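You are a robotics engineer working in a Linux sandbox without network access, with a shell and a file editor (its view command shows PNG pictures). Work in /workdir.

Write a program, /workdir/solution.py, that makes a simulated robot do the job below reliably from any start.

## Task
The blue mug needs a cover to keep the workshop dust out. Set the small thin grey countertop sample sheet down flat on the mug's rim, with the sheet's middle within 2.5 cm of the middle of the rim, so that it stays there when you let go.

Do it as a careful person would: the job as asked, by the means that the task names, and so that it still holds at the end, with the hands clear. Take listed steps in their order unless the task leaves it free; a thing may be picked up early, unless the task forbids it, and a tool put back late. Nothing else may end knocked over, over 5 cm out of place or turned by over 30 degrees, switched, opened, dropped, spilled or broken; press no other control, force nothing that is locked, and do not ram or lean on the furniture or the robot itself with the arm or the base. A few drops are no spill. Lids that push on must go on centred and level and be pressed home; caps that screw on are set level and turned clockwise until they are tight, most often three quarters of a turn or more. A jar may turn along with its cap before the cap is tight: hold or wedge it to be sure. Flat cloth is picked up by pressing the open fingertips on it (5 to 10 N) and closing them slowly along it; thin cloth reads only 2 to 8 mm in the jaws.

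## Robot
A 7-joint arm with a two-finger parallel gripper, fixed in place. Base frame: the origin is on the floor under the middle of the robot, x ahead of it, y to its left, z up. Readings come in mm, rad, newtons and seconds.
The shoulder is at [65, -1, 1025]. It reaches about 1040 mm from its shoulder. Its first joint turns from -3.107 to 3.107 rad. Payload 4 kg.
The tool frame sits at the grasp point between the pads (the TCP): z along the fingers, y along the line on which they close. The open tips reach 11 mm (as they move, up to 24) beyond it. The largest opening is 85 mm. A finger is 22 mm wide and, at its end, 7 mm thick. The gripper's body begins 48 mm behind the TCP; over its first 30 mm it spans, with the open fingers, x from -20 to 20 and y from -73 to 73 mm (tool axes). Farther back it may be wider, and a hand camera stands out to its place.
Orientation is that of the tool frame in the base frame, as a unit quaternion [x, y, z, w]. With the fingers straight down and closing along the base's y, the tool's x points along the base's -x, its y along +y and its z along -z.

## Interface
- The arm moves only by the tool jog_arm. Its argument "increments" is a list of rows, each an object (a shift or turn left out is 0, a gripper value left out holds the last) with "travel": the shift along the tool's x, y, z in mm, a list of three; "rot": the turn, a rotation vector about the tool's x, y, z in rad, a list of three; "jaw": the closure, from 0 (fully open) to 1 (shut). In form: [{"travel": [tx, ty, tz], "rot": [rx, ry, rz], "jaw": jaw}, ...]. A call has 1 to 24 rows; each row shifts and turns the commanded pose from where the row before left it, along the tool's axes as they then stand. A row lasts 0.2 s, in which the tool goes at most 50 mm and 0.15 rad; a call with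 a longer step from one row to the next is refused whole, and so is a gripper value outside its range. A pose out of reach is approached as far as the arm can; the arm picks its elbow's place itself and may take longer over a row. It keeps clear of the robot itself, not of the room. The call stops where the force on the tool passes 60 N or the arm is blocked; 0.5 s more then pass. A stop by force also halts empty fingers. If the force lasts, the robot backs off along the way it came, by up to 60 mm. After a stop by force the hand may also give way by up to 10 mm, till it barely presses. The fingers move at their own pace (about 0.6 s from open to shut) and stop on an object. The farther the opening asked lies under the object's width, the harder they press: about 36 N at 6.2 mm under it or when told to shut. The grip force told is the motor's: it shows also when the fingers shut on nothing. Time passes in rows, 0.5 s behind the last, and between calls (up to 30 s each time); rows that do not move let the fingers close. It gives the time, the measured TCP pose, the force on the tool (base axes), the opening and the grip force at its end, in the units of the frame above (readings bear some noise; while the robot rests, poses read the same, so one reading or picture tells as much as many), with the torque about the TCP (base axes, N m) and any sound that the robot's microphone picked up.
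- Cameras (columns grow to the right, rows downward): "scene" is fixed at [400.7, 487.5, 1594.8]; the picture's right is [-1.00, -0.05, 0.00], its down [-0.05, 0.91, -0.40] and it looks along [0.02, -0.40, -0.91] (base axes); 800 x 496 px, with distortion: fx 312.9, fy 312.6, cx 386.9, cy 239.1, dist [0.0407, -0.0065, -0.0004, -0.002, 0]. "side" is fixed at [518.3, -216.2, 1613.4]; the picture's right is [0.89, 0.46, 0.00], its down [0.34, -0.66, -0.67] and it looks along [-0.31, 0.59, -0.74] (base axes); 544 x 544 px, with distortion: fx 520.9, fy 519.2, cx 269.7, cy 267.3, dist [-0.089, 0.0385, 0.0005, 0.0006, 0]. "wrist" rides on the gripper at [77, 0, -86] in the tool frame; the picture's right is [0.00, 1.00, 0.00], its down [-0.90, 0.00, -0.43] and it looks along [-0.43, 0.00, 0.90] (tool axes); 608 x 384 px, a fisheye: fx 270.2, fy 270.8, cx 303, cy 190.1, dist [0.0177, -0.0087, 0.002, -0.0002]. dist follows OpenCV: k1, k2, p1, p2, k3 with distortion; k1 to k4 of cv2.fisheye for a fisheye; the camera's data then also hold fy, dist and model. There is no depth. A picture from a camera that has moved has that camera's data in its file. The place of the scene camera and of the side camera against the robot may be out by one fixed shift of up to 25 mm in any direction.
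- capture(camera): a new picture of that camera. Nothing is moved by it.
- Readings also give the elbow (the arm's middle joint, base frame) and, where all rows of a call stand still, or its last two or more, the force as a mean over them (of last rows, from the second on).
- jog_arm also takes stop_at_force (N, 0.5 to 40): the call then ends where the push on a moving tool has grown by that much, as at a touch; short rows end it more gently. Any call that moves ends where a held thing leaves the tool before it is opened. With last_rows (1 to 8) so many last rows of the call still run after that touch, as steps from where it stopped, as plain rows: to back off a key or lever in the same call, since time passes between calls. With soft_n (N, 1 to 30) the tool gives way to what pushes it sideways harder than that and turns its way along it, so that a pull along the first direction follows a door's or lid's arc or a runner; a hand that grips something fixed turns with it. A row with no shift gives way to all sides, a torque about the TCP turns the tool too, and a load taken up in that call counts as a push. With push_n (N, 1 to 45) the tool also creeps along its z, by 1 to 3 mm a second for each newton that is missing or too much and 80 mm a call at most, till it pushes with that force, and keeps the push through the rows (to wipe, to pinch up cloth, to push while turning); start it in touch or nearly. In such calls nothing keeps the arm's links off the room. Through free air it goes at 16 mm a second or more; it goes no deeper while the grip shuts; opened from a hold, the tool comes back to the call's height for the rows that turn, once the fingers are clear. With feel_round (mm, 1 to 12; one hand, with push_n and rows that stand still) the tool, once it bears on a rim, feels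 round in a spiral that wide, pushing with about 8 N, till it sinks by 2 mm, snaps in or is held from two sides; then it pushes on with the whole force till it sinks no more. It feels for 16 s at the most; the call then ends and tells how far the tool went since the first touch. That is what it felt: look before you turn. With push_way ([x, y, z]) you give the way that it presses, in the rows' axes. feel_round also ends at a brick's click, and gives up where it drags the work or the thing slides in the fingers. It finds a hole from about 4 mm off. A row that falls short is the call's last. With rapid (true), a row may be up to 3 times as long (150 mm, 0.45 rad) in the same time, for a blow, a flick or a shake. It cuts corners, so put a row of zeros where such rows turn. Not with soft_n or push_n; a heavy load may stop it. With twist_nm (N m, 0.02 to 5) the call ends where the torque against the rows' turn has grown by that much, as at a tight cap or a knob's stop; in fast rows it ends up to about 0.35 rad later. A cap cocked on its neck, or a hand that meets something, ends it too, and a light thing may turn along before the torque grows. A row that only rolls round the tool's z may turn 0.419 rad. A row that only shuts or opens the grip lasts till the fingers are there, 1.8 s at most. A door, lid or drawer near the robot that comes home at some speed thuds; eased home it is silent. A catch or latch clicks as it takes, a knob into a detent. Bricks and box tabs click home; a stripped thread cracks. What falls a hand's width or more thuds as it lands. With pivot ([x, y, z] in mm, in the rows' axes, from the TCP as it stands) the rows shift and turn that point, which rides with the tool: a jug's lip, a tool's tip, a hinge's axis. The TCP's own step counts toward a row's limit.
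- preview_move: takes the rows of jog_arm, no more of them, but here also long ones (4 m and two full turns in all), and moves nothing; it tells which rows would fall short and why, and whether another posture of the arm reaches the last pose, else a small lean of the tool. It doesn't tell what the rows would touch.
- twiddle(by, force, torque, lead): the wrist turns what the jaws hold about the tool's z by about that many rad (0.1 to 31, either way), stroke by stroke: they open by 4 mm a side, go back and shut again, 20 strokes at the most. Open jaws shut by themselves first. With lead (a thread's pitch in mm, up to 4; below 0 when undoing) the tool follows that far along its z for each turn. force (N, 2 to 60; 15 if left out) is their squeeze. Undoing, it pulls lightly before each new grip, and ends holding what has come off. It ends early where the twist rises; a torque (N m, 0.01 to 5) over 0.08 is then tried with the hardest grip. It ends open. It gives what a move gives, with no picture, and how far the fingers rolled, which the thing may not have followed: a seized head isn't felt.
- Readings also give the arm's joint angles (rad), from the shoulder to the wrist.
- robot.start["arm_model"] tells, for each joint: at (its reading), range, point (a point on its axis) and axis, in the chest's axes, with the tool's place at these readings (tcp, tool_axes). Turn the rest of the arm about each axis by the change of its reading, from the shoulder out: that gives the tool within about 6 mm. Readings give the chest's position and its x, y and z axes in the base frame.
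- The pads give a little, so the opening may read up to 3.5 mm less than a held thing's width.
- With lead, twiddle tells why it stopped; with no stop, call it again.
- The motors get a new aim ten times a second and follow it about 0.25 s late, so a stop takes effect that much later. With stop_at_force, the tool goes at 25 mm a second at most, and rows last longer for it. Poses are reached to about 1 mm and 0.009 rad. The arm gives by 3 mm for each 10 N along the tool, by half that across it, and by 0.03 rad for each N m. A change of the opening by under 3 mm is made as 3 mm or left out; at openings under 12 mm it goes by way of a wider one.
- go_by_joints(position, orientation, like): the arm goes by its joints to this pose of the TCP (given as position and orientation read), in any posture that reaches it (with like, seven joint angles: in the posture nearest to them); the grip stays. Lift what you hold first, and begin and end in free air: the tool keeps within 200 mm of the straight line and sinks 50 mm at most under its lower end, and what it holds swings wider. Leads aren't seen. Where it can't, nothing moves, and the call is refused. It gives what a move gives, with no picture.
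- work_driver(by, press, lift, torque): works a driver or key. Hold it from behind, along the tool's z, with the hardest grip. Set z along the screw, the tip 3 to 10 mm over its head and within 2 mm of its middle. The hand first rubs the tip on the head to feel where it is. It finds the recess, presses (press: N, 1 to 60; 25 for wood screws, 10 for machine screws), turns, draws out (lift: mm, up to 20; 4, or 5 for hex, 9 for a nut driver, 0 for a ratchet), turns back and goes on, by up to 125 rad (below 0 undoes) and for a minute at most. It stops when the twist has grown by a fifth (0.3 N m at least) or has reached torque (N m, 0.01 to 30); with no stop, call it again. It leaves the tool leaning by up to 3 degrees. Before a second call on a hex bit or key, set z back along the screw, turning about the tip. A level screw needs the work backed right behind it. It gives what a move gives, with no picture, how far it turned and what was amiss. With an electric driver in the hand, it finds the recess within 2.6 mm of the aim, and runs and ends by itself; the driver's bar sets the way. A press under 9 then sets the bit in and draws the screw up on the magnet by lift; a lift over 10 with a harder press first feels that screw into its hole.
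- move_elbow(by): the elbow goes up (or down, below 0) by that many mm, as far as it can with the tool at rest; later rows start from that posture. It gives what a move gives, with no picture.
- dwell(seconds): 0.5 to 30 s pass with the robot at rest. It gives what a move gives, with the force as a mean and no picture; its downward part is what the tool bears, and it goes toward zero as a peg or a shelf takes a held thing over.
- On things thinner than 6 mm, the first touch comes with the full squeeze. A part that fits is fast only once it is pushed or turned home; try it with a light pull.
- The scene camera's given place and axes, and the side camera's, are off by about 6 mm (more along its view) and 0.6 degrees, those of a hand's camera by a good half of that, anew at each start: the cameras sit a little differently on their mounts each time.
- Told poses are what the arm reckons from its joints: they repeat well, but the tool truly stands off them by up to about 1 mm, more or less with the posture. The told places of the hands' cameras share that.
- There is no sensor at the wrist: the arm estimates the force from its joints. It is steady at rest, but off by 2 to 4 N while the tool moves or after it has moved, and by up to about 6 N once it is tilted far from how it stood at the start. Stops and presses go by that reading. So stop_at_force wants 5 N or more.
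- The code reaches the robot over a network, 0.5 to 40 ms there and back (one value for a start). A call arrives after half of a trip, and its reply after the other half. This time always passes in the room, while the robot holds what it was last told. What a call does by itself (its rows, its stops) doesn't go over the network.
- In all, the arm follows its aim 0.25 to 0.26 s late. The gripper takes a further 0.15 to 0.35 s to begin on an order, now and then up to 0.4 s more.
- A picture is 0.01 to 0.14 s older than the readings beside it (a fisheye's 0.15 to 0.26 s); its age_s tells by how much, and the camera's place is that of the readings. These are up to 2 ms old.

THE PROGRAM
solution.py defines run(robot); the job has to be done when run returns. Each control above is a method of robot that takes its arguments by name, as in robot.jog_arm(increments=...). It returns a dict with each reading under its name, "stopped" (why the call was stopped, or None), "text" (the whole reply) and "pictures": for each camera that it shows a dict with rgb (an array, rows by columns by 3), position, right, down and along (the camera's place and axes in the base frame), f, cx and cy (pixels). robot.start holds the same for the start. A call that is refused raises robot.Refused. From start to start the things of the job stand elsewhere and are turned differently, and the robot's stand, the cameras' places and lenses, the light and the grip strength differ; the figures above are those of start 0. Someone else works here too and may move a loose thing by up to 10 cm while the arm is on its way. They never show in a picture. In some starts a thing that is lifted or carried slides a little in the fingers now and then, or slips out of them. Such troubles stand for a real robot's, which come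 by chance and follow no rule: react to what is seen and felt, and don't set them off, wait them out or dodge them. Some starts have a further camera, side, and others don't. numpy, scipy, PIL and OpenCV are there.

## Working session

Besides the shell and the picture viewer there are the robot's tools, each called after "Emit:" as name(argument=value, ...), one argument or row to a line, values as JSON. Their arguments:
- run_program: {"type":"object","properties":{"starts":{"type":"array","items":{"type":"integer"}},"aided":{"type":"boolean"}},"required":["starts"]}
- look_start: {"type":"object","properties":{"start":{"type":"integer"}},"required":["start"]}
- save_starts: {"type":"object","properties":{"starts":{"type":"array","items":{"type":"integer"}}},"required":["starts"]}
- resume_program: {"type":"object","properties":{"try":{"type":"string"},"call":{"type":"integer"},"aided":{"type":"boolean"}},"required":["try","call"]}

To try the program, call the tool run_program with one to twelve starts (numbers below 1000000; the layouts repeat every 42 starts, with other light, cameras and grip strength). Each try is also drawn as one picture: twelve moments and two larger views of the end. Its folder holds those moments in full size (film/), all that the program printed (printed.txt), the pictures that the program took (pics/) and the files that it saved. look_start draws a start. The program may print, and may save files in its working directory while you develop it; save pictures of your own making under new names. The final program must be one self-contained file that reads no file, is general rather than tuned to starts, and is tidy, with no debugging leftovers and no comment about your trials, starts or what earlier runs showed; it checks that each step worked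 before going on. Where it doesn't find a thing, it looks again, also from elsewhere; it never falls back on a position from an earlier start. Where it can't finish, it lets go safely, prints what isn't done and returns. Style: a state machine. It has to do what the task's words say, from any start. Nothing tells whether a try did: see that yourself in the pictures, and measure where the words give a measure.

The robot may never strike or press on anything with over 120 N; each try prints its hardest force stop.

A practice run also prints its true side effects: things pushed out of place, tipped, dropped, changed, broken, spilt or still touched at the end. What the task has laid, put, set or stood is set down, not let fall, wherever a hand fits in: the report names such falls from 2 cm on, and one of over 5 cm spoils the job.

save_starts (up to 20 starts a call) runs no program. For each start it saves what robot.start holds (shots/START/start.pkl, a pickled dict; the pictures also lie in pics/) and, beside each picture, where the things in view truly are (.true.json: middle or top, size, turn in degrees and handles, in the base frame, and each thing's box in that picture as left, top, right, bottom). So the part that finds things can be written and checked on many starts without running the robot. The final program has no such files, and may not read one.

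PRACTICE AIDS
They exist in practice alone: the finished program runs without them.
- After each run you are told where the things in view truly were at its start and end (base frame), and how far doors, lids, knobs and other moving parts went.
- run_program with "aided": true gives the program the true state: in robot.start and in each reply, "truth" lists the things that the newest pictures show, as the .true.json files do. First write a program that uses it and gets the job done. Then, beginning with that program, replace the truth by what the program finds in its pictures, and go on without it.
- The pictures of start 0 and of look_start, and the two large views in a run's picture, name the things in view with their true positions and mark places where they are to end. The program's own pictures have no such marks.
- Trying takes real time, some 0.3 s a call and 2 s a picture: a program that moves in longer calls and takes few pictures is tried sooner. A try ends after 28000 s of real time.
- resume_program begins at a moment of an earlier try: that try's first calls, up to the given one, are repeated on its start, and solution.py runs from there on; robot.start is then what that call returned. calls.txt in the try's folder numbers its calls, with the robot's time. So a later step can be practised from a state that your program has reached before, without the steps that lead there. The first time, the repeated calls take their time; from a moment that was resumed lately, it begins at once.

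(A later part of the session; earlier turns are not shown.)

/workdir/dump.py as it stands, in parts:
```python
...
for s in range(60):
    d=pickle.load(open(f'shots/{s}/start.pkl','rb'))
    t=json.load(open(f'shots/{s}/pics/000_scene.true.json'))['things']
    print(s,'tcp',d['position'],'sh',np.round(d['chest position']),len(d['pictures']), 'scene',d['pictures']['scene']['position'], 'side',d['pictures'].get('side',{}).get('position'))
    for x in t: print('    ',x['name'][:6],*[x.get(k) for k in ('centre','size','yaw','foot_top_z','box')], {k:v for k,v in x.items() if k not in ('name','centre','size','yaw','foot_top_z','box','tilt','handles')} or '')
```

```bash
cd /workdir && mkdir -p tmp && cat > mont.py <<'E'
import pickle,json,numpy as np,cv2,sys
def mont(ims,cols,w,h,labels=None):
    rows=(len(ims)+cols-1)//cols
    M=np.zeros((rows*h,cols*w,3),np.uint8)
    for i,im in enumerate(ims):
        s=min(w/im.shape[1],h/im.shape[0]); r=cv2.resize(im,None,fx=s,fy=s,interpolation=cv2.INTER_AREA if s<1 else cv2.INTER_CUBIC)[:h,:w].copy()
        if labels: cv2.putText(r,str(labels[i]),(3,16),0,0.55,(255,0,0),2)
        M[i//cols*h:i//cols*h+r.shape[0],i%cols*w:i%cols*w+r.shape[1]]=r
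    return M
if __name__=='__main__':
    cam=sys.argv[1]; ss=list(range(int(sys.argv[2]),int(sys.argv[3])))
    ims=[pickle.load(open(f'shots/{s}/start.pkl','rb'))['pictures'][cam]['rgb'] for s in ss]
    cv2.imwrite('tmp/m.png',mont(ims,4,480,320,ss)[...,::-1])
E
python3 mont.py scene 1 17
```

```text
(no output)
```

View /workdir/tmp/m.png

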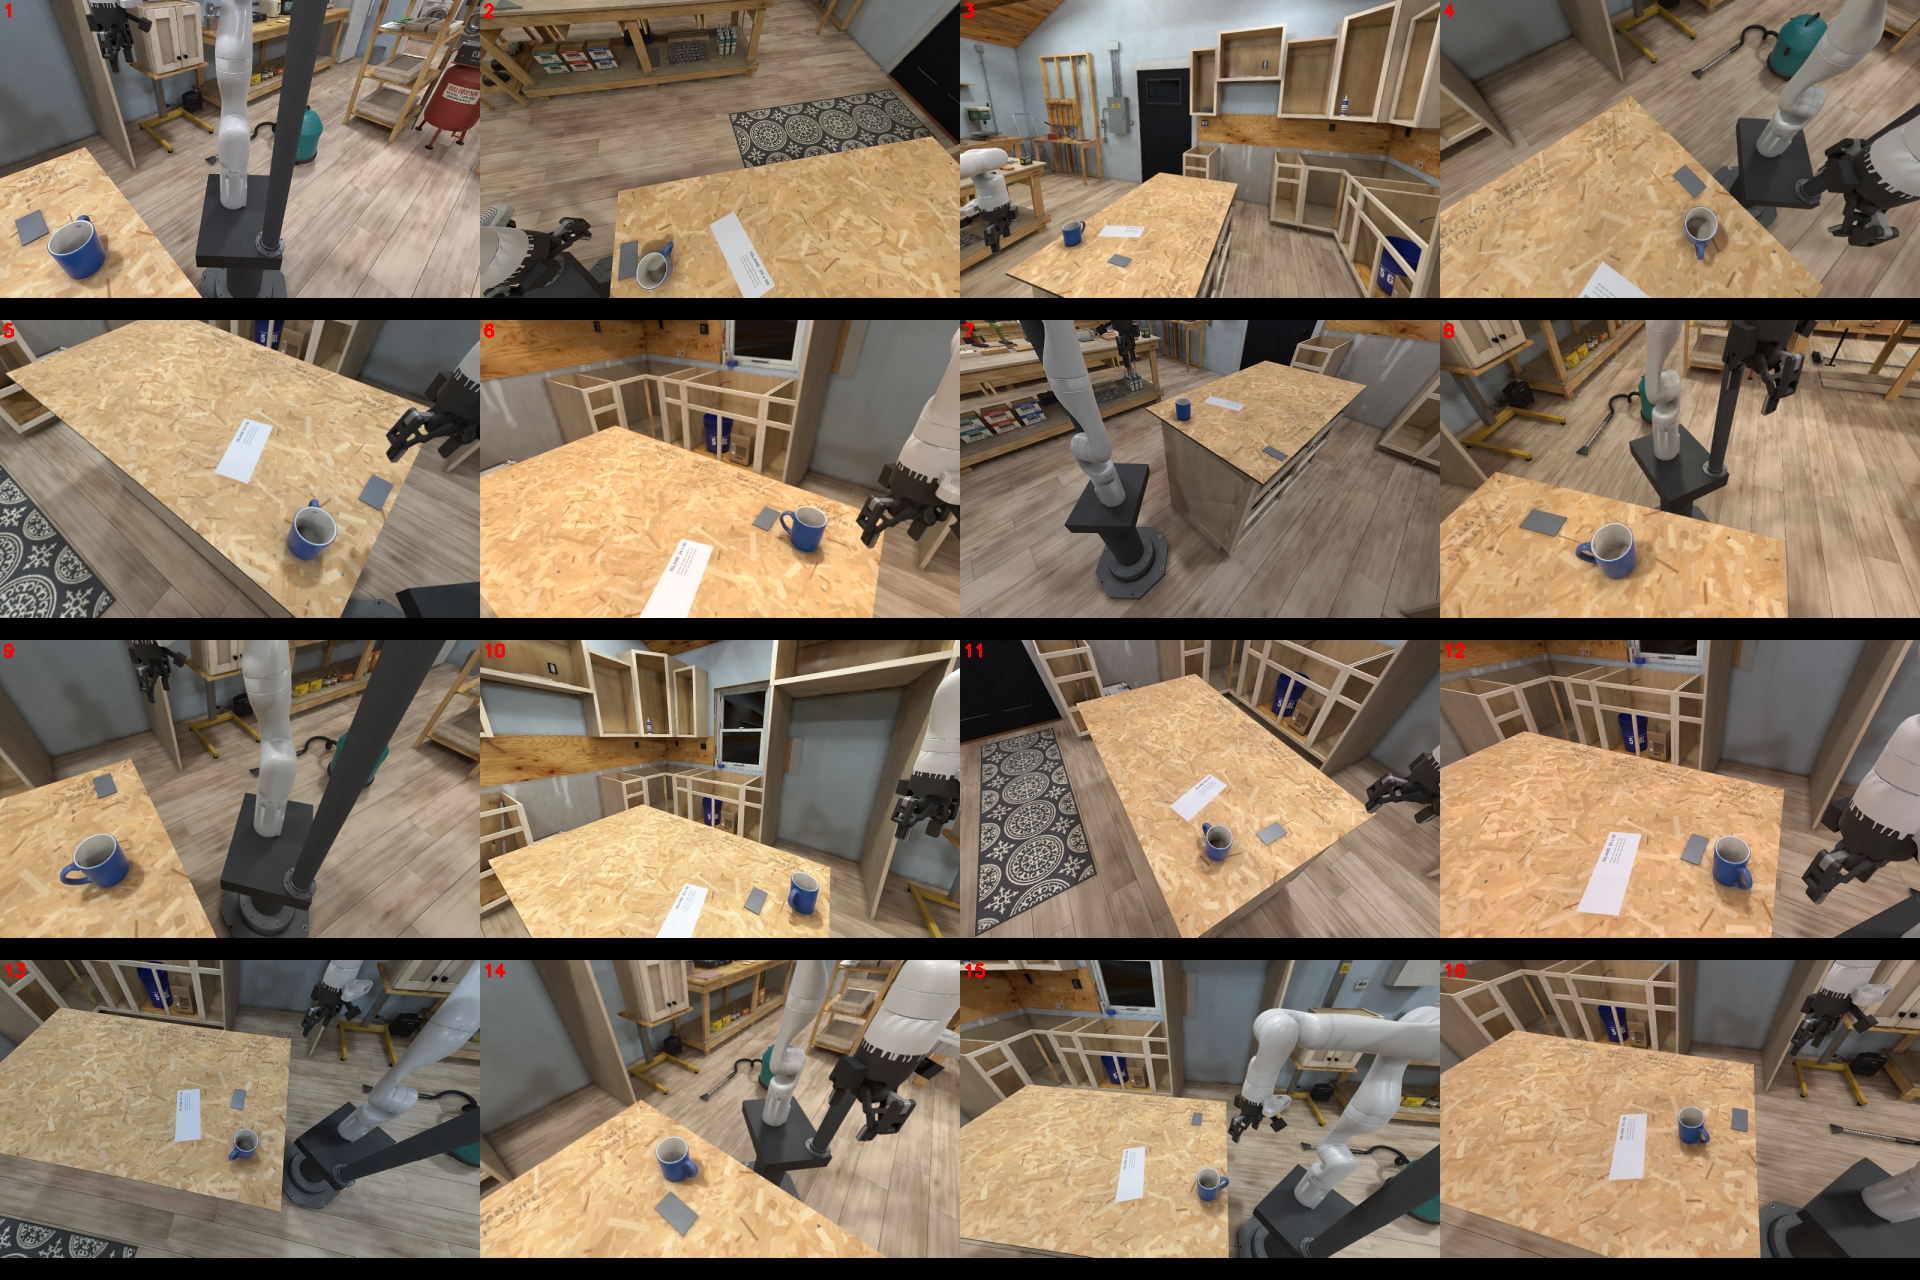

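```bash
cd /workdir && cat > base.py <<'E'
import numpy as np, pickle
from scipy.spatial.transform import Rotation as Rot
def down(yaw):
    return Rot.from_euler('z',yaw).as_matrix()@np.diag([-1.,1,-1])
class Arm:
    def __init__(s,robot):
        s.r=robot; s.last=robot.start; s.log=[]
    @property
    def p(s): return np.array(s.last['position'],float)
    @property
    def R(s): return Rot.from_quat(s.last['orientation']).as_matrix()
    def show(s,tag):
        l=s.last; print(tag,'t',l['time_s'],'p',l['position'],'q',l['orientation'],'F',l['contact_force'],'w',l['width'],'gf',l['gripper_force'],'stop',l['stopped'],'j',l['joint angles'],list(l.get('pictures',{})))
    def rows(s,p,R,step=40,turn=0.13,jaw=None):
        p0,R0=s.p,s.R; R=R0 if R is None else R
        rv=Rot.from_matrix(R0.T@R).as_rotvec(); d=np.array(p)-p0
        n=int(max(1,np.ceil(np.linalg.norm(d)/step),np.ceil(np.linalg.norm(rv)/turn)))
        out=[]
        for i in range(n):
            Ri=R0@Rot.from_rotvec(rv*i/n).as_matrix()
            row={'travel':(Ri.T@d/n).tolist(),'rot':(rv/n).tolist()}
            if jaw is not None: row['jaw']=jaw
            out.append(row)
        return out
    def move(s,p,R=None,step=40,jaw=None,tag='move',**k):
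        rows=s.rows(p,R,step,jaw=jaw)
        for i in range(0,len(rows),24):
            s.last=s.r.jog_arm(increments=rows[i:i+24],**k)
        s.show(tag+' '+str(np.round(p,1)))
    def jaw(s,j):
        s.last=s.r.jog_arm(increments=[{'jaw':j}]); s.show('jaw %.3f'%j)
    def cap(s,cam='wrist'):
        r=s.r.capture(camera=cam); s.log.append((cam,r,s.last)); return r
    def save(s): pickle.dump(s.log,open('log.pkl','wb'))
E
cat base.py > solution.py; cat >> solution.py <<'E'
def run(robot):
    a=Arm(robot)
    T={t['name']:t for t in robot.start['truth']}
    print(robot.start['truth'])
    sh=np.array(T['countertop sample']['centre']); m=T['mug']
    y=np.radians(m['yaw']); mc=np.array(m['centre'][:2])-19*np.array([np.cos(y),np.sin(y)])
    R=down(np.radians(-45))
    a.move([sh[0],sh[1],1200],R); print(a.last['text']); r=a.cap(); print(r['text'], list(r))
    a.move([sh[0],sh[1],1000],R); a.cap(); a.cap('side'); a.cap('scene')
    a.jaw(0.22); 
    a.move([sh[0],sh[1],925],R); a.cap(); a.cap('side')
    a.move([sh[0],sh[1],895],R,step=2,stop_at_force=5); print(a.last['text'])
    a.last=robot.dwell(seconds=0.5); a.show('dwell')
    a.move(a.p+[0,0,3.5]); a.last=robot.dwell(seconds=0.5); a.show('dwell')
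    a.jaw(0.43); a.cap(); print(a.last['text'])
    a.move(a.p+[0,0,20],step=10); a.cap(); a.cap('side')
    a.move([sh[0],sh[1],1040],R); a.cap()
    a.move([mc[0],mc[1],1040],R); a.cap(); a.cap('side')
    a.move([mc[0],mc[1],1012],R); a.cap()
    a.move([mc[0],mc[1],995],R,step=2,stop_at_force=5); a.cap(); a.cap('side')
    a.last=robot.dwell(seconds=0.5); a.show('dwell')
    a.jaw(0.25); a.cap()
    a.move(a.p+[0,0,100]); a.cap(); a.cap('side')
    a.save()
E
```

```text
(no output)
```

Emit:
run_program(
  starts=[0],
  aided=true,
)

```text
start 0: the program ran to its end; ended at 25 s after 35 calls; force stops 0; side effects: none; picture: runs/004_start0/film.png
truly, at the start (base frame, mm): countertop sample middle [486.0, 111.0, 891.0], turned -45.0 degrees; mug middle [256.0, 522.0, 936.0], turned 129.0 degrees
truly, at the end (base frame, mm): countertop sample middle [539.0, 95.0, 891.0], turned -40.0 degrees; mug middle [262.0, 512.0, 936.0], turned 129.0 degrees; cut list middle [537.0, 577.0, 889.0], its own corners [[413.0, 589.0, 889.0], [616.0, 481.0, 889.0], [661.0, 565.0, 889.0], [458.0, 673.0, 889.0]], 100% lying open
0] w 66.0 gf 0.2 stop None j [0.593, 0.473, 0.485, 1.745, -0.251, 0.984, 2.344] []
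dwell t 11.5 p [486.4, 110.8, 913.6] q [0.383, 0.924, -0.003, 0.002] F [-1.4, -1.5, 0.8] w 66.0 gf 0.1 stop None j [0.593, 0.473, 0.485, 1.745, -0.251, 0.984, 2.344] []
jaw 0.430 t 12.8 p [486.3, 110.9, 914.6] q [0.382, 0.924, -0.001, 0.003] F [-1.5, -1.6, 3.1] w 48.4 gf 0.6 stop None j [0.593, 0.471, 0.485, 1.745, -0.251, 0.984, 2.346] []
time_s: 12.8
position: [486.3, 110.9, 914.6]
orientation: [0.382, 0.924, -0.001, 0.003]
contact_force: [-1.5, -1.6, 3.1]
mean force: [-1.4, -1.51, 2.17]
wrist_torque: [0.34, -0.32, -0.02]
width: 48.4
gripper_force: 0.6
joint angles: [0.593, 0.471, 0.485, 1.745, -0.251, 0.984, 2.346]
elbow: [223.9, 102.8, 1398.2]
joints allow a turn about the tool's z of: [6.283, -1.92]
chest position: [0.0, 0.0, 1024.9]
chest axes: [[1.0, 0.0, 0.0], [0.0, 1.0, 0.0], [0.0, 0.0, 1.0]]
move [486.3 110.9 934.6] t 13.8 p [485.6, 110.3, 934.1] q [0.382, 0.924, -0.002, 0.002] F [1.3, -0.6, -0.5] w 48.0 gf 0.1 stop None j [0.597, 0.443, 0.489, 1.716, -0.23, 1.04, 2.327] []
move [ 486.  111. 1040.] t 15.1 p [486.6, 111.3, 1040.3] q [0.383, 0.924, 0.003, 0.0] F [0.0, 1.6, 0.4] w 48.0 gf 0.2 stop None j [0.616, 0.342, 0.522, 1.497, -0.176, 1.346, 2.274] []
move [ 268.   507.2 1040. ] t 18.1 p [266.3, 507.0, 1039.1] q [0.383, 0.924, -0.004, -0.001] F [-0.6, 0.7, 2.7] w 48.0 gf 0.0 stop None j [1.347, 0.602, 0.337, 1.063, -0.188, 1.511, 1.3] []
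move [ 268.   507.2 1012. ] t 18.9 p [269.3, 506.8, 1012.4] q [0.383, 0.924, 0.003, 0.0] F [1.4, 1.7, -0.1] w 48.4 gf 0.1 stop None j [1.347, 0.602, 0.326, 1.147, -0.185, 1.414, 1.307] []
move [268.  507.2 995. ] t 21.3 p [268.9, 507.2, 999.8] q [0.383, 0.924, 0.001, -0.001] F [1.3, -1.7, 3.3] w 48.4 gf 0.1 stop stopped in row 9: the force on the tool changed by as much as was asked; the commanded pose now lies on the row's line, as far along as the tool got j [1.344, 0.613, 0.318, 1.169, -0.185, 1.384, 1.307] []
dwell t 22.3 p [268.9, 507.3, 999.8] q [0.383, 0.924, 0.001, -0.001] F [1.2, -1.8, 3.6] w 48.4 gf 0.0 stop None j [1.344, 0.613, 0.318, 1.171, -0.185, 1.384, 1.307] []
jaw 0.250 t 23.4 p [269.0, 507.3, 998.6] q [0.383, 0.924, 0.001, -0.001] F [0.9, -0.7, -1.3] w 64.7 gf 0.1 stop None j [1.344, 0.613, 0.318, 1.173, -0.185, 1.382, 1.307] []
move [ 269.   507.3 1098.6] t 24.6 p [268.5, 507.7, 1099.7] q [0.383, 0.924, 0.0, 0.0] F [0.3, -1.3, 2.4] w 64.0 gf 0.0 stop None j [1.309, 0.6, 0.298, 0.866, -0.168, 1.696, 1.274] []
```

```bash
cd /workdir && ls -R runs/004_start0 | head -80; cat runs/004_start0/printed.txt | head -60; cat runs/004_start0/calls.txt
```

```text
runs/004_start0:
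calls.txt
film
film.png
log.pkl
pics
printed.txt
solution.py

runs/004_start0/film:
00_0s.png
01_0s.png
02_4s.png
03_4s.png
04_10s.png
05_10s.png
06_15s.png
07_15s.png
08_21s.png
09_21s.png
10_25s.png
11_25s.png

runs/004_start0/pics:
000_scene.json
000_scene.png
000_side.json
000_side.png
000_wrist.json
000_wrist.png
002_wrist.json
002_wrist.png
004_wrist.json
004_wrist.png
005_side.json
005_side.png
006_scene.json
006_scene.png
009_wrist.json
009_wrist.png
010_side.json
010_side.png
017_wrist.json
017_wrist.png
019_wrist.json
019_wrist.png
020_side.json
020_side.png
023_wrist.json
023_wrist.png
025_wrist.json
025_wrist.png
026_side.json
026_side.png
028_wrist.json
028_wrist.png
031_wrist.json
031_wrist.png
032_side.json
032_side.png
035_wrist.json
035_wrist.png
037_wrist.json
037_wrist.png
038_side.json
038_side.png
[{'name': 'countertop sample', 'centre': [486.0, 111.0, 891.0], 'size': [95.0, 52.0, 4.0], 'yaw': -45.0, 'tilt': 0, 'foot_top_z': [889.0, 893.0]}, {'name': 'mug', 'centre': [256.0, 522.0, 936.0], 'size': [116.0, 78.0, 95.0], 'yaw': 129.0, 'tilt': 0, 'foot_top_z': [889.0, 984.0], 'handles': [[222.0, 563.0, 944.0]]}]
move [ 486.  111. 1200.] t 2.7 p [485.9, 110.5, 1198.9] q [0.383, 0.924, -0.002, -0.002] F [-2.2, 1.4, 2.7] w 85.2 gf 0.1 stop None j [0.569, 0.353, 0.553, 0.969, -0.188, 1.871, 2.255] []
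time_s: 2.7
position: [485.9, 110.5, 1198.9]
orientation: [0.383, 0.924, -0.002, -0.002]
contact_force: [-2.2, 1.4, 2.7]
wrist_torque: [-0.22, -0.36, 0.02]
width: 85.2
gripper_force: 0.1
joint angles: [0.569, 0.353, 0.553, 0.969, -0.188, 1.871, 2.255]
elbow: [189.0, 75.0, 1417.8]
joints allow a turn about the tool's z of: [5.585, -0.873]
chest position: [0.0, 0.0, 1024.9]
chest axes: [[1.0, -0.0001, 0.0], [0.0001, 1.0, 0.0], [0.0, 0.0, 1.0]]
taken ['stopped', 'text', 'taken', 'truth', 'pictures']
move [ 486.  111. 1000.] t 4.3 p [487.1, 111.8, 1000.4] q [0.383, 0.924, 0.002, 0.0] F [1.0, -0.3, 4.9] w 85.2 gf 0.0 stop None j [0.635, 0.377, 0.548, 1.587, -0.209, 1.234, 2.306] []
jaw 0.220 t 5.4 p [487.0, 111.9, 1001.1] q [0.383, 0.924, 0.002, 0.0] F [-1.3, 1.8, 4.6] w 66.0 gf 0.1 stop None j [0.635, 0.377, 0.548, 1.587, -0.208, 1.236, 2.306] []
move [486. 111. 925.] t 6.3 p [486.2, 110.7, 924.4] q [0.383, 0.924, 0.001, -0.001] F [-0.1, 2.0, 3.1] w 66.0 gf 0.2 stop None j [0.593, 0.457, 0.496, 1.731, -0.253, 1.016, 2.349] []
move [486. 111. 895.] t 8.8 p [486.2, 111.0, 910.9] q [0.383, 0.924, -0.002, 0.002] F [-2.3, 1.5, 2.1] w 66.4 gf 0.2 stop stopped in row 9: the force on the tool changed by as much as was asked; the commanded pose now lies on the row's line, as far along as the tool got j [0.592, 0.476, 0.485, 1.751, -0.255, 0.976, 2.347] []
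time_s: 8.8
position: [486.2, 111.0, 910.9]
orientation: [0.383, 0.924, -0.002, 0.002]
contact_force: [-2.3, 1.5, 2.1]
wrist_torque: [-0.14, -0.3, 0.01]
width: 66.4
gripper_force: 0.2
joint angles: [0.592, 0.476, 0.485, 1.751, -0.255, 0.976, 2.347]
elbow: [226.1, 104.1, 1396.9]
joints allow a turn about the tool's z of: [6.283, -1.92]
chest position: [0.0, 0.0, 1024.9]
chest axes: [[1.0, 0.0, 0.0], [0.0, 1.0, 0.0], [0.0, 0.0, 1.0]]
stopped in row 9: the force on the tool changed by as much as was asked; the commanded pose now lies on the row's line, as far along as the tool got
dwell t 9.8 p [486.4, 110.9, 910.9] q [0.382, 0.924, -0.002, 0.002] F [-2.2, 1.9, 2.3] w 66.4 gf 0.5 stop None j [0.592, 0.478, 0.485, 1.751, -0.255, 0.976, 2.347] []
move [486.4 110.9 914.4] t 10.5 p [486.4, 110.8, 913.8] q [0.383, 0.924, -0.003, 0.002] F [-1.4, -1.6, 1.0] w 66.0 gf 0.2 stop None j [0.593, 0.473, 0.485, 1.745, -0.251, 0.984, 2.344] []
dwell t 11.5 p [486.4, 110.8, 913.6] q [0.383, 0.924, -0.003, 0.002] F [-1.4, -1.5, 0.8] w 66.0 gf 0.1 stop None j [0.593, 0.473, 0.485, 1.745, -0.251, 0.984, 2.344] []
jaw 0.430 t 12.8 p [486.3, 110.9, 914.6] q [0.382, 0.924, -0.001, 0.003] F [-1.5, -1.6, 3.1] w 48.4 gf 0.6 stop None j [0.593, 0.471, 0.485, 1.745, -0.251, 0.984, 2.346] []
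time_s: 12.8
position: [486.3, 110.9, 914.6]
orientation: [0.382, 0.924, -0.001, 0.003]
contact_force: [-1.5, -1.6, 3.1]
mean force: [-1.4, -1.51, 2.17]
wrist_torque: [0.34, -0.32, -0.02]
width: 48.4
gripper_force: 0.6
joint angles: [0.593, 0.471, 0.485, 1.745, -0.251, 0.984, 2.346]
elbow: [223.9, 102.8, 1398.2]
joints allow a turn about the tool's z of: [6.283, -1.92]
chest position: [0.0, 0.0, 1024.9]
chest axes: [[1.0, 0.0, 0.0], [0.0, 1.0, 0.0], [0.0, 0.0, 1.0]]
move [486.3 110.9 934.6] t 13.8 p [485.6, 110.3, 934.1] q [0.382, 0.924, -0.002, 0.002] F [1.3, -0.6, -0.5] w 48.0 gf 0.1 stop None j [0.597, 0.443, 0.489, 1.716, -0.23, 1.04, 2.327] []
move [ 486.  111. 1040.] t 15.1 p [486.6, 111.3, 1040.3] q [0.383, 0.924, 0.003, 0.0] F [0.0, 1.6, 0.4] w 48.0 gf 0.2 stop None j [0.616, 0.342, 0.522, 1.497, -0.176, 1.346, 2.274] []
move [ 268.   507.2 1040. ] t 18.1 p [266.3, 507.0, 1039.1] q [0.383, 0.924, -0.004, -0.001] F [-0.6, 0.7, 2.7] w 48.0 gf 0.0 stop None j [1.347, 0.602, 0.337, 1.063, -0.188, 1.511, 1.3] []
move [ 268.   507.2 1012. ] t 18.9 p [269.3, 506.8, 1012.4] q [0.383, 0.924, 0.003, 0.0] F [1.4, 1.7, -0.1] w 48.4 gf 0.1 stop None j [1.347, 0.602, 0.326, 1.147, -0.185, 1.414, 1.307] []
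move [268.  507.2 995. ] t 21.3 p [268.9, 507.2, 999.8] q [0.383, 0.924, 0.001, -0.001] F [1.3, -1.7, 3.3] w 48.4 gf 0.1 stop stopped in row 9: the force on the tool changed by as much as was asked; the commanded pose now lies on the row's line, as far along as the tool got j [1.344, 0.613, 0.318, 1.169, -0.185, 1.384, 1.307] []
dwell t 22.3 p [268.9, 507.3, 999.8] q [0.383, 0.924, 0.001, -0.001] F [1.2, -1.8, 3.6] w 48.4 gf 0.0 stop None j [1.344, 0.613, 0.318, 1.171, -0.185, 1.384, 1.307] []
jaw 0.250 t 23.4 p [269.0, 507.3, 998.6] q [0.383, 0.924, 0.001, -0.001] F [0.9, -0.7, -1.3] w 64.7 gf 0.1 stop None j [1.344, 0.613, 0.318, 1.173, -0.185, 1.382, 1.307] []
move [ 269.   507.3 1098.6] t 24.6 p [268.5, 507.7, 1099.7] q [0.383, 0.924, 0.0, 0.0] F [0.3, -1.3, 2.4] w 64.0 gf 0.0 stop None j [1.309, 0.6, 0.298, 0.866, -0.168, 1.696, 1.274] []
1 2.7 s jog_arm
2 2.7 s capture
3 4.3 s jog_arm
4 4.3 s capture
5 4.3 s capture
6 4.3 s capture
7 5.4 s jog_arm
8 6.3 s jog_arm
9 6.4 s capture
10 6.4 s capture
11 8.8 s jog_arm
12 9.8 s dwell
13 10.5 s jog_arm
14 11.5 s dwell
15 12.8 s jog_arm
16 12.9 s capture
17 13.8 s jog_arm
18 13.8 s capture
19 13.8 s capture
20 15.1 s jog_arm
21 15.1 s capture
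22 18.1 s jog_arm
23 18.1 s capture
24 18.1 s capture
25 18.9 s jog_arm
26 18.9 s capture
27 21.3 s jog_arm
28 21.3 s capture
29 21.3 s capture
30 22.3 s dwell
31 23.4 s jog_arm
32 23.5 s capture
33 24.6 s jog_arm
34 24.6 s capture
35 24.6 s capture
```

View /workdir/runs/004_start0/film.png

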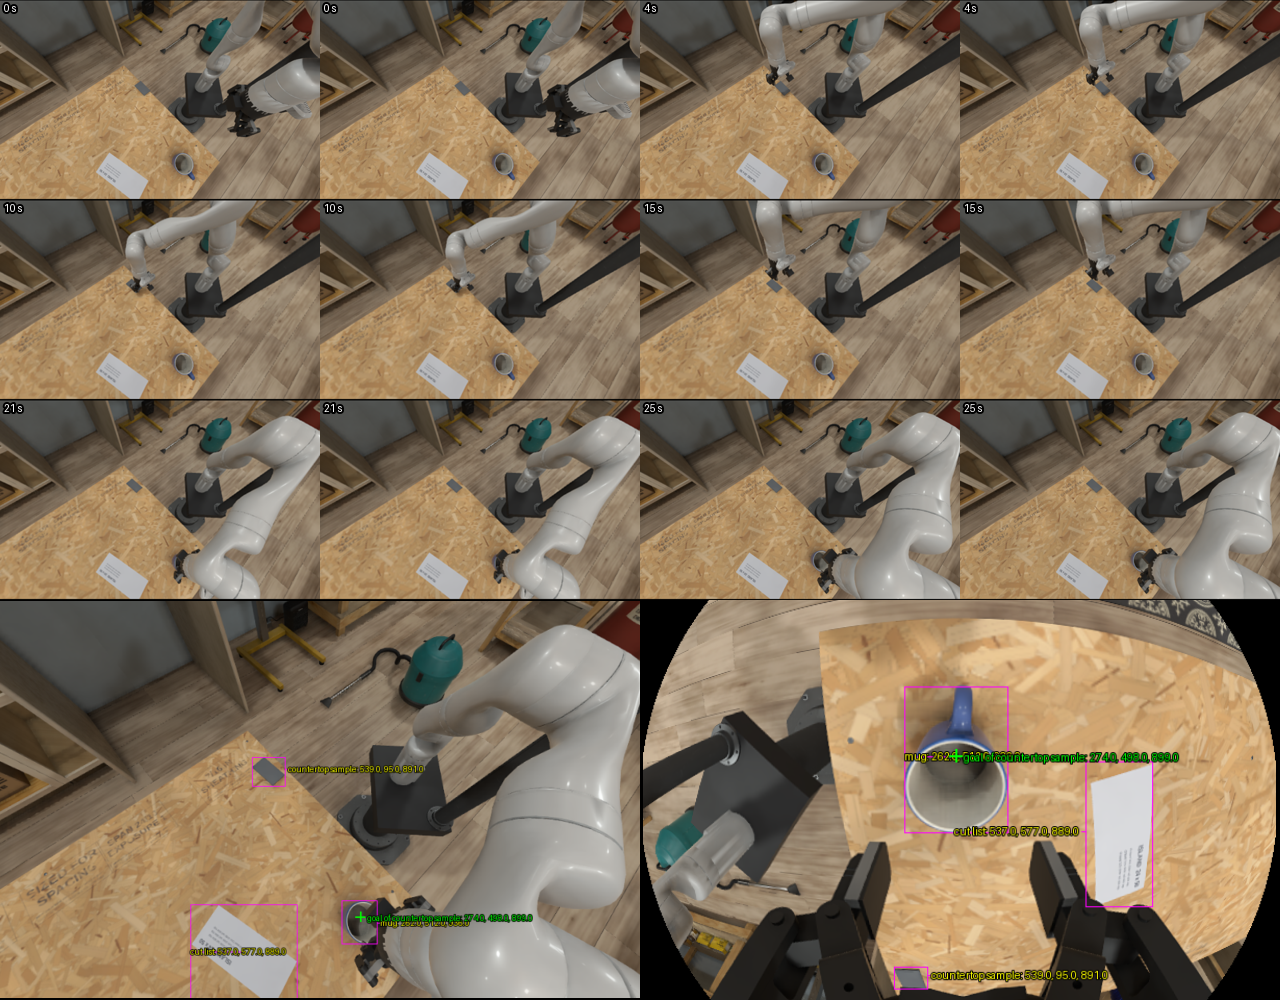

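```bash
cd /workdir && cat > vr.py <<'E'
import sys,glob,cv2,os
from mont import mont
d=sys.argv[1]; pat=sys.argv[2] if len(sys.argv)>2 else 'wrist'
fs=sorted(glob.glob(f'{d}/pics/*{pat}*.png'))
if len(sys.argv)>3: fs=fs[int(sys.argv[3]):int(sys.argv[4])]
ims=[cv2.imread(f)[...,::-1] for f in fs]
cv2.imwrite('tmp/m.png',mont(ims,3,608,384,[os.path.basename(f) for f in fs])[...,::-1])
E
python3 vr.py runs/004_start0; python3 -c "
import pickle
for c,r,l in pickle.load(open('runs/004_start0/log.pkl','rb')): print(c,l['time_s'],[(t['name'][:5],t['centre'],t.get('yaw')) for t in r['truth']])
"
```

```text
wrist 2.7 [('count', [486.0, 111.0, 891.0], -45.0), ('mug', [256.0, 522.0, 936.0], 129.0)]
wrist 4.3 [('count', [486.0, 111.0, 891.0], -45.0), ('mug', [256.0, 522.0, 936.0], 129.0)]
side 4.3 [('count', [486.0, 111.0, 891.0], -45.0), ('mug', [256.0, 522.0, 936.0], 129.0)]
scene 4.3 [('count', [486.0, 111.0, 891.0], -45.0), ('mug', [256.0, 522.0, 936.0], 129.0)]
wrist 6.3 [('count', [540.0, 97.0, 891.0], -40.0), ('mug', [256.0, 522.0, 936.0], 129.0)]
side 6.3 [('count', [540.0, 97.0, 891.0], -40.0), ('mug', [256.0, 522.0, 936.0], 129.0)]
wrist 12.8 [('count', [539.0, 95.0, 891.0], -40.0), ('mug', [256.0, 522.0, 936.0], 129.0)]
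wrist 13.8 [('count', [539.0, 95.0, 891.0], -40.0), ('mug', [256.0, 522.0, 936.0], 129.0)]
side 13.8 [('count', [539.0, 95.0, 891.0], -40.0), ('mug', [256.0, 522.0, 936.0], 129.0)]
wrist 15.1 [('count', [539.0, 95.0, 891.0], -40.0), ('mug', [256.0, 522.0, 936.0], 129.0)]
wrist 18.1 [('count', [539.0, 95.0, 891.0], -40.0), ('mug', [256.0, 522.0, 936.0], 129.0), ('cut l', [537.0, 577.0, 889.0], None)]
side 18.1 [('count', [539.0, 95.0, 891.0], -40.0), ('mug', [256.0, 522.0, 936.0], 129.0), ('cut l', [537.0, 577.0, 889.0], None)]
wrist 18.9 [('count', [539.0, 95.0, 891.0], -40.0), ('mug', [256.0, 522.0, 936.0], 129.0), ('cut l', [537.0, 577.0, 889.0], None)]
wrist 21.3 [('count', [539.0, 95.0, 891.0], -40.0), ('mug', [256.0, 522.0, 936.0], 129.0), ('cut l', [537.0, 577.0, 889.0], None)]
side 21.3 [('count', [539.0, 95.0, 891.0], -40.0), ('mug', [256.0, 522.0, 936.0], 129.0), ('cut l', [537.0, 577.0, 889.0], None)]
wrist 23.4 [('count', [539.0, 95.0, 891.0], -40.0), ('mug', [258.0, 520.0, 937.0], 129.0), ('cut l', [537.0, 577.0, 889.0], None)]
wrist 24.6 [('count', [539.0, 95.0, 891.0], -40.0), ('mug', [262.0, 512.0, 936.0], 129.0), ('cut l', [537.0, 577.0, 889.0], None)]
side 24.6 [('count', [539.0, 95.0, 891.0], -40.0), ('mug', [262.0, 512.0, 936.0], 129.0), ('cut l', [537.0, 577.0, 889.0], None)]
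```

View /workdir/tmp/m.png

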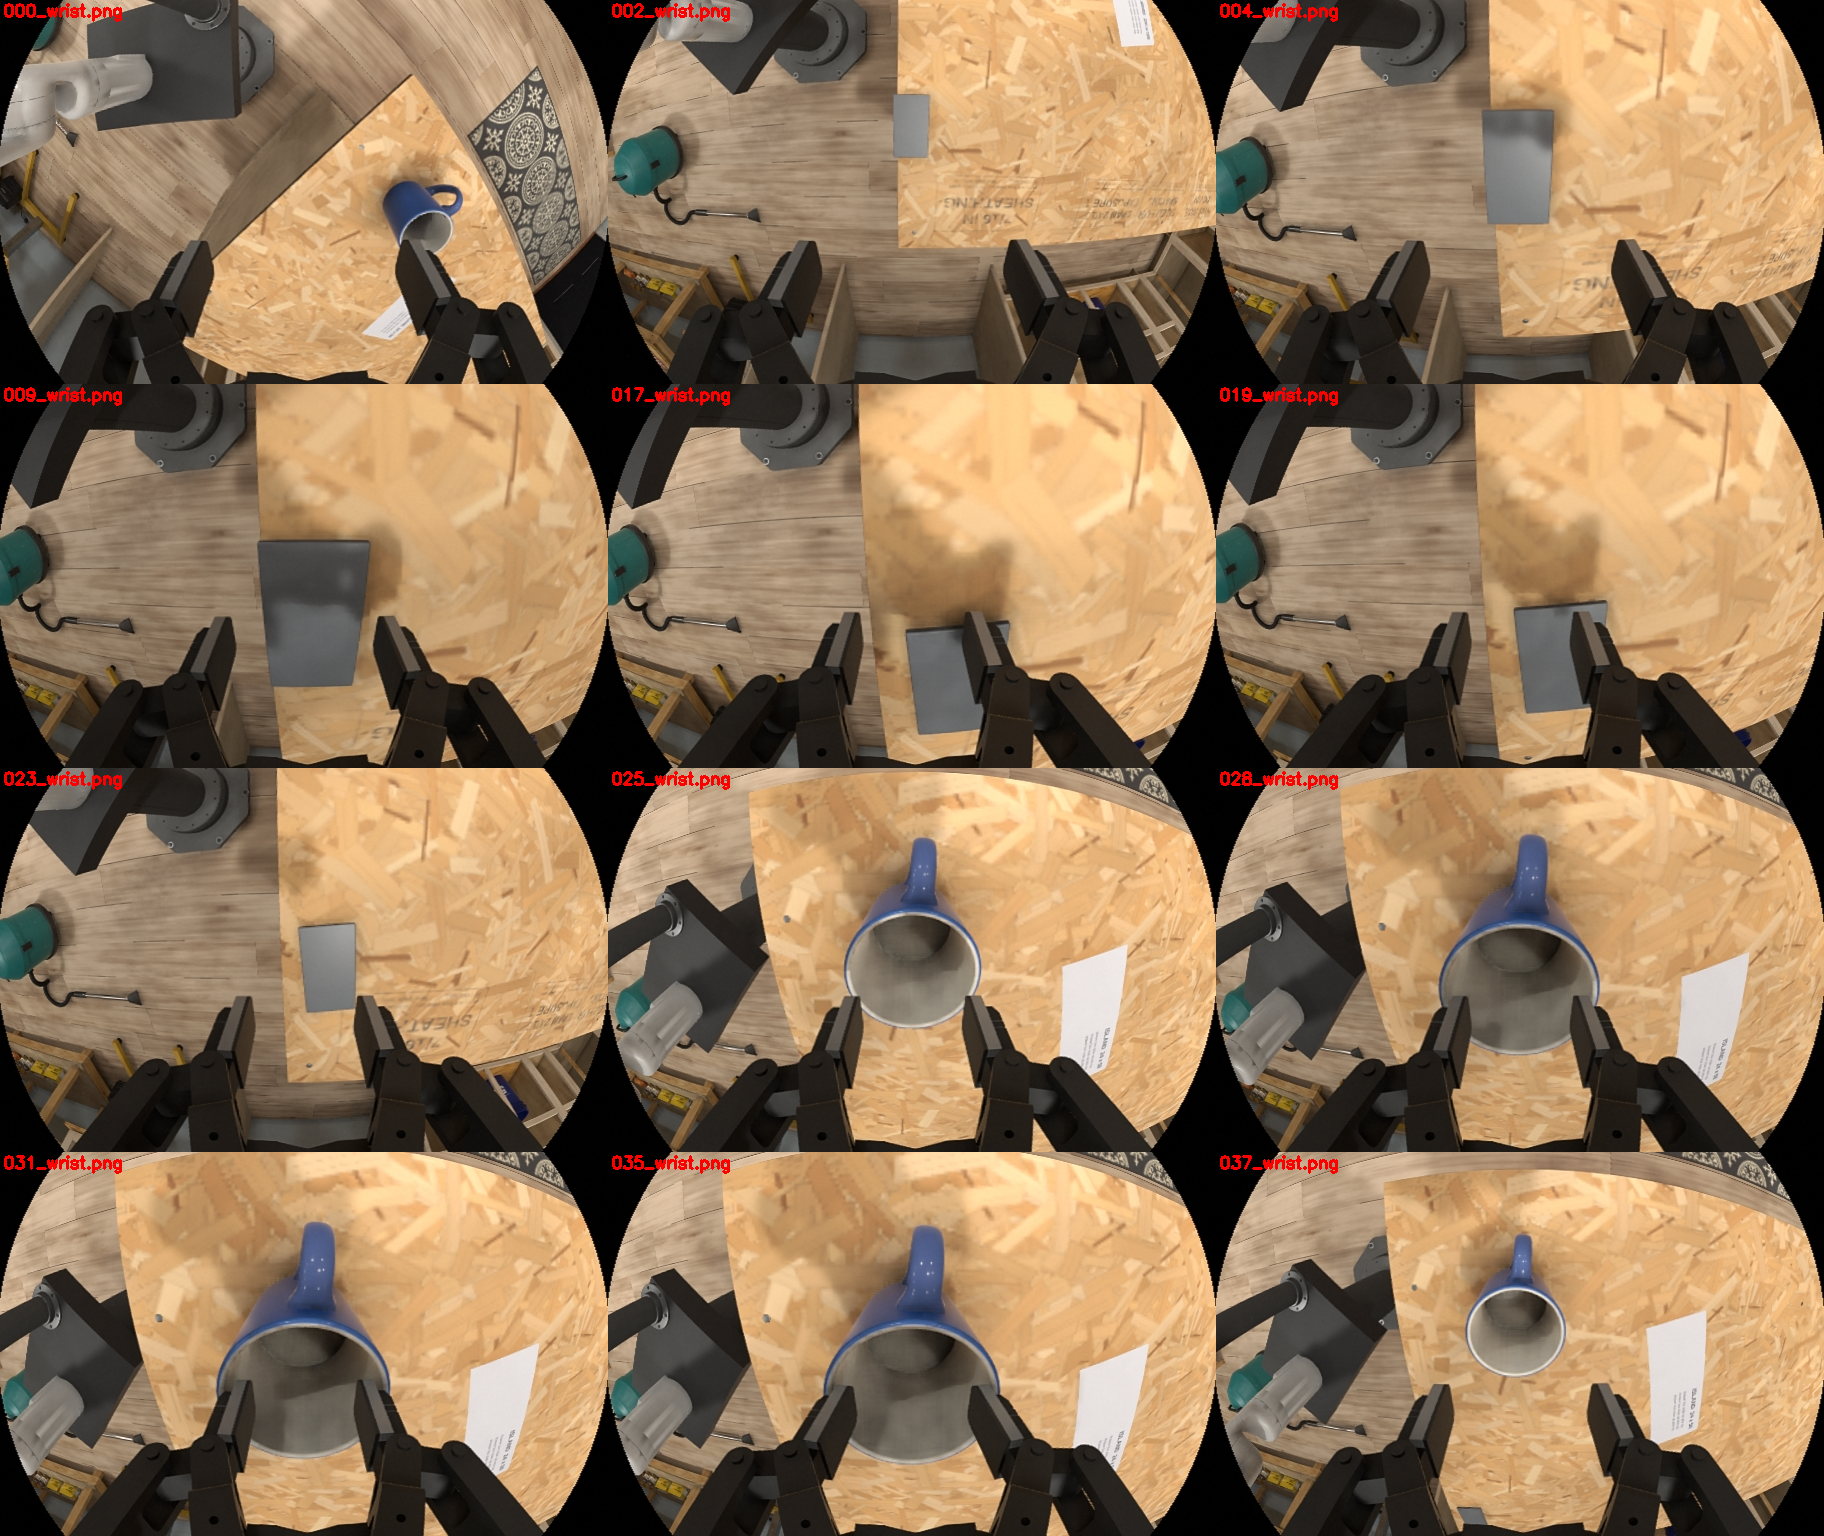

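```bash
cd /workdir && cat base.py > solution.py; cat >> solution.py <<'E'
def tr(r,n): return [t for t in r['truth'] if t['name'].startswith(n)][0]
def run(robot):
    a=Arm(robot)
    s=tr(robot.start,'count'); sh=np.array(s['centre'])
    R=down(np.radians(s['yaw']))
    a.move([sh[0],sh[1],1100],R); a.cap()
    a.move([sh[0],sh[1],1000],R,jaw=0.22); a.cap()
    for i in range(4):
        a.move([sh[0],sh[1],925],R); a.last=robot.dwell(seconds=0.5)
        s=tr(a.cap(),'count'); print(s)
        if np.linalg.norm(np.array(s['centre'])-sh)<2: break
        sh=np.array(s['centre']); R=down(np.radians(s['yaw']))
    a.move([sh[0],sh[1],895],R,step=2,stop_at_force=5); print(a.last['text'])
    a.last=robot.dwell(seconds=0.5); a.show('dwell')
    a.move(a.p+[0,0,4]); a.last=robot.dwell(seconds=0.5); a.show('dwell')
    a.jaw(0.43); print(a.cap()['truth']); print(a.last['text'])
    a.move(a.p+[0,0,20],step=10); print(a.cap()['truth']); a.cap('side')
    a.move([sh[0],sh[1],1040],R); r=a.cap(); print(r['truth'])
    m=tr(a.cap('scene'),'mug')
    for i in range(3):
        y=np.radians(m['yaw']); mc=np.array(m['centre'][:2])-19*np.array([np.cos(y),np.sin(y)])
        a.move([mc[0],mc[1],1040],R); a.last=robot.dwell(seconds=0.5); r=a.cap(); print(r['truth']); m2=tr(r,'mug')
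        if m2['centre']==m['centre']: break
        m=m2
    a.move([mc[0],mc[1],1015],R); print(a.cap()['truth'])
    a.move([mc[0],mc[1],1002],R,step=1,stop_at_force=5); print(a.cap()['truth']); a.cap('side')
    a.last=robot.dwell(seconds=0.5); a.show('dwell')
    a.jaw(0.3); print(a.cap()['truth'])
    a.move(a.p+[0,0,100]); print(a.cap()['truth']); a.cap('side')
    a.save()
E
```

```text
(no output)
```

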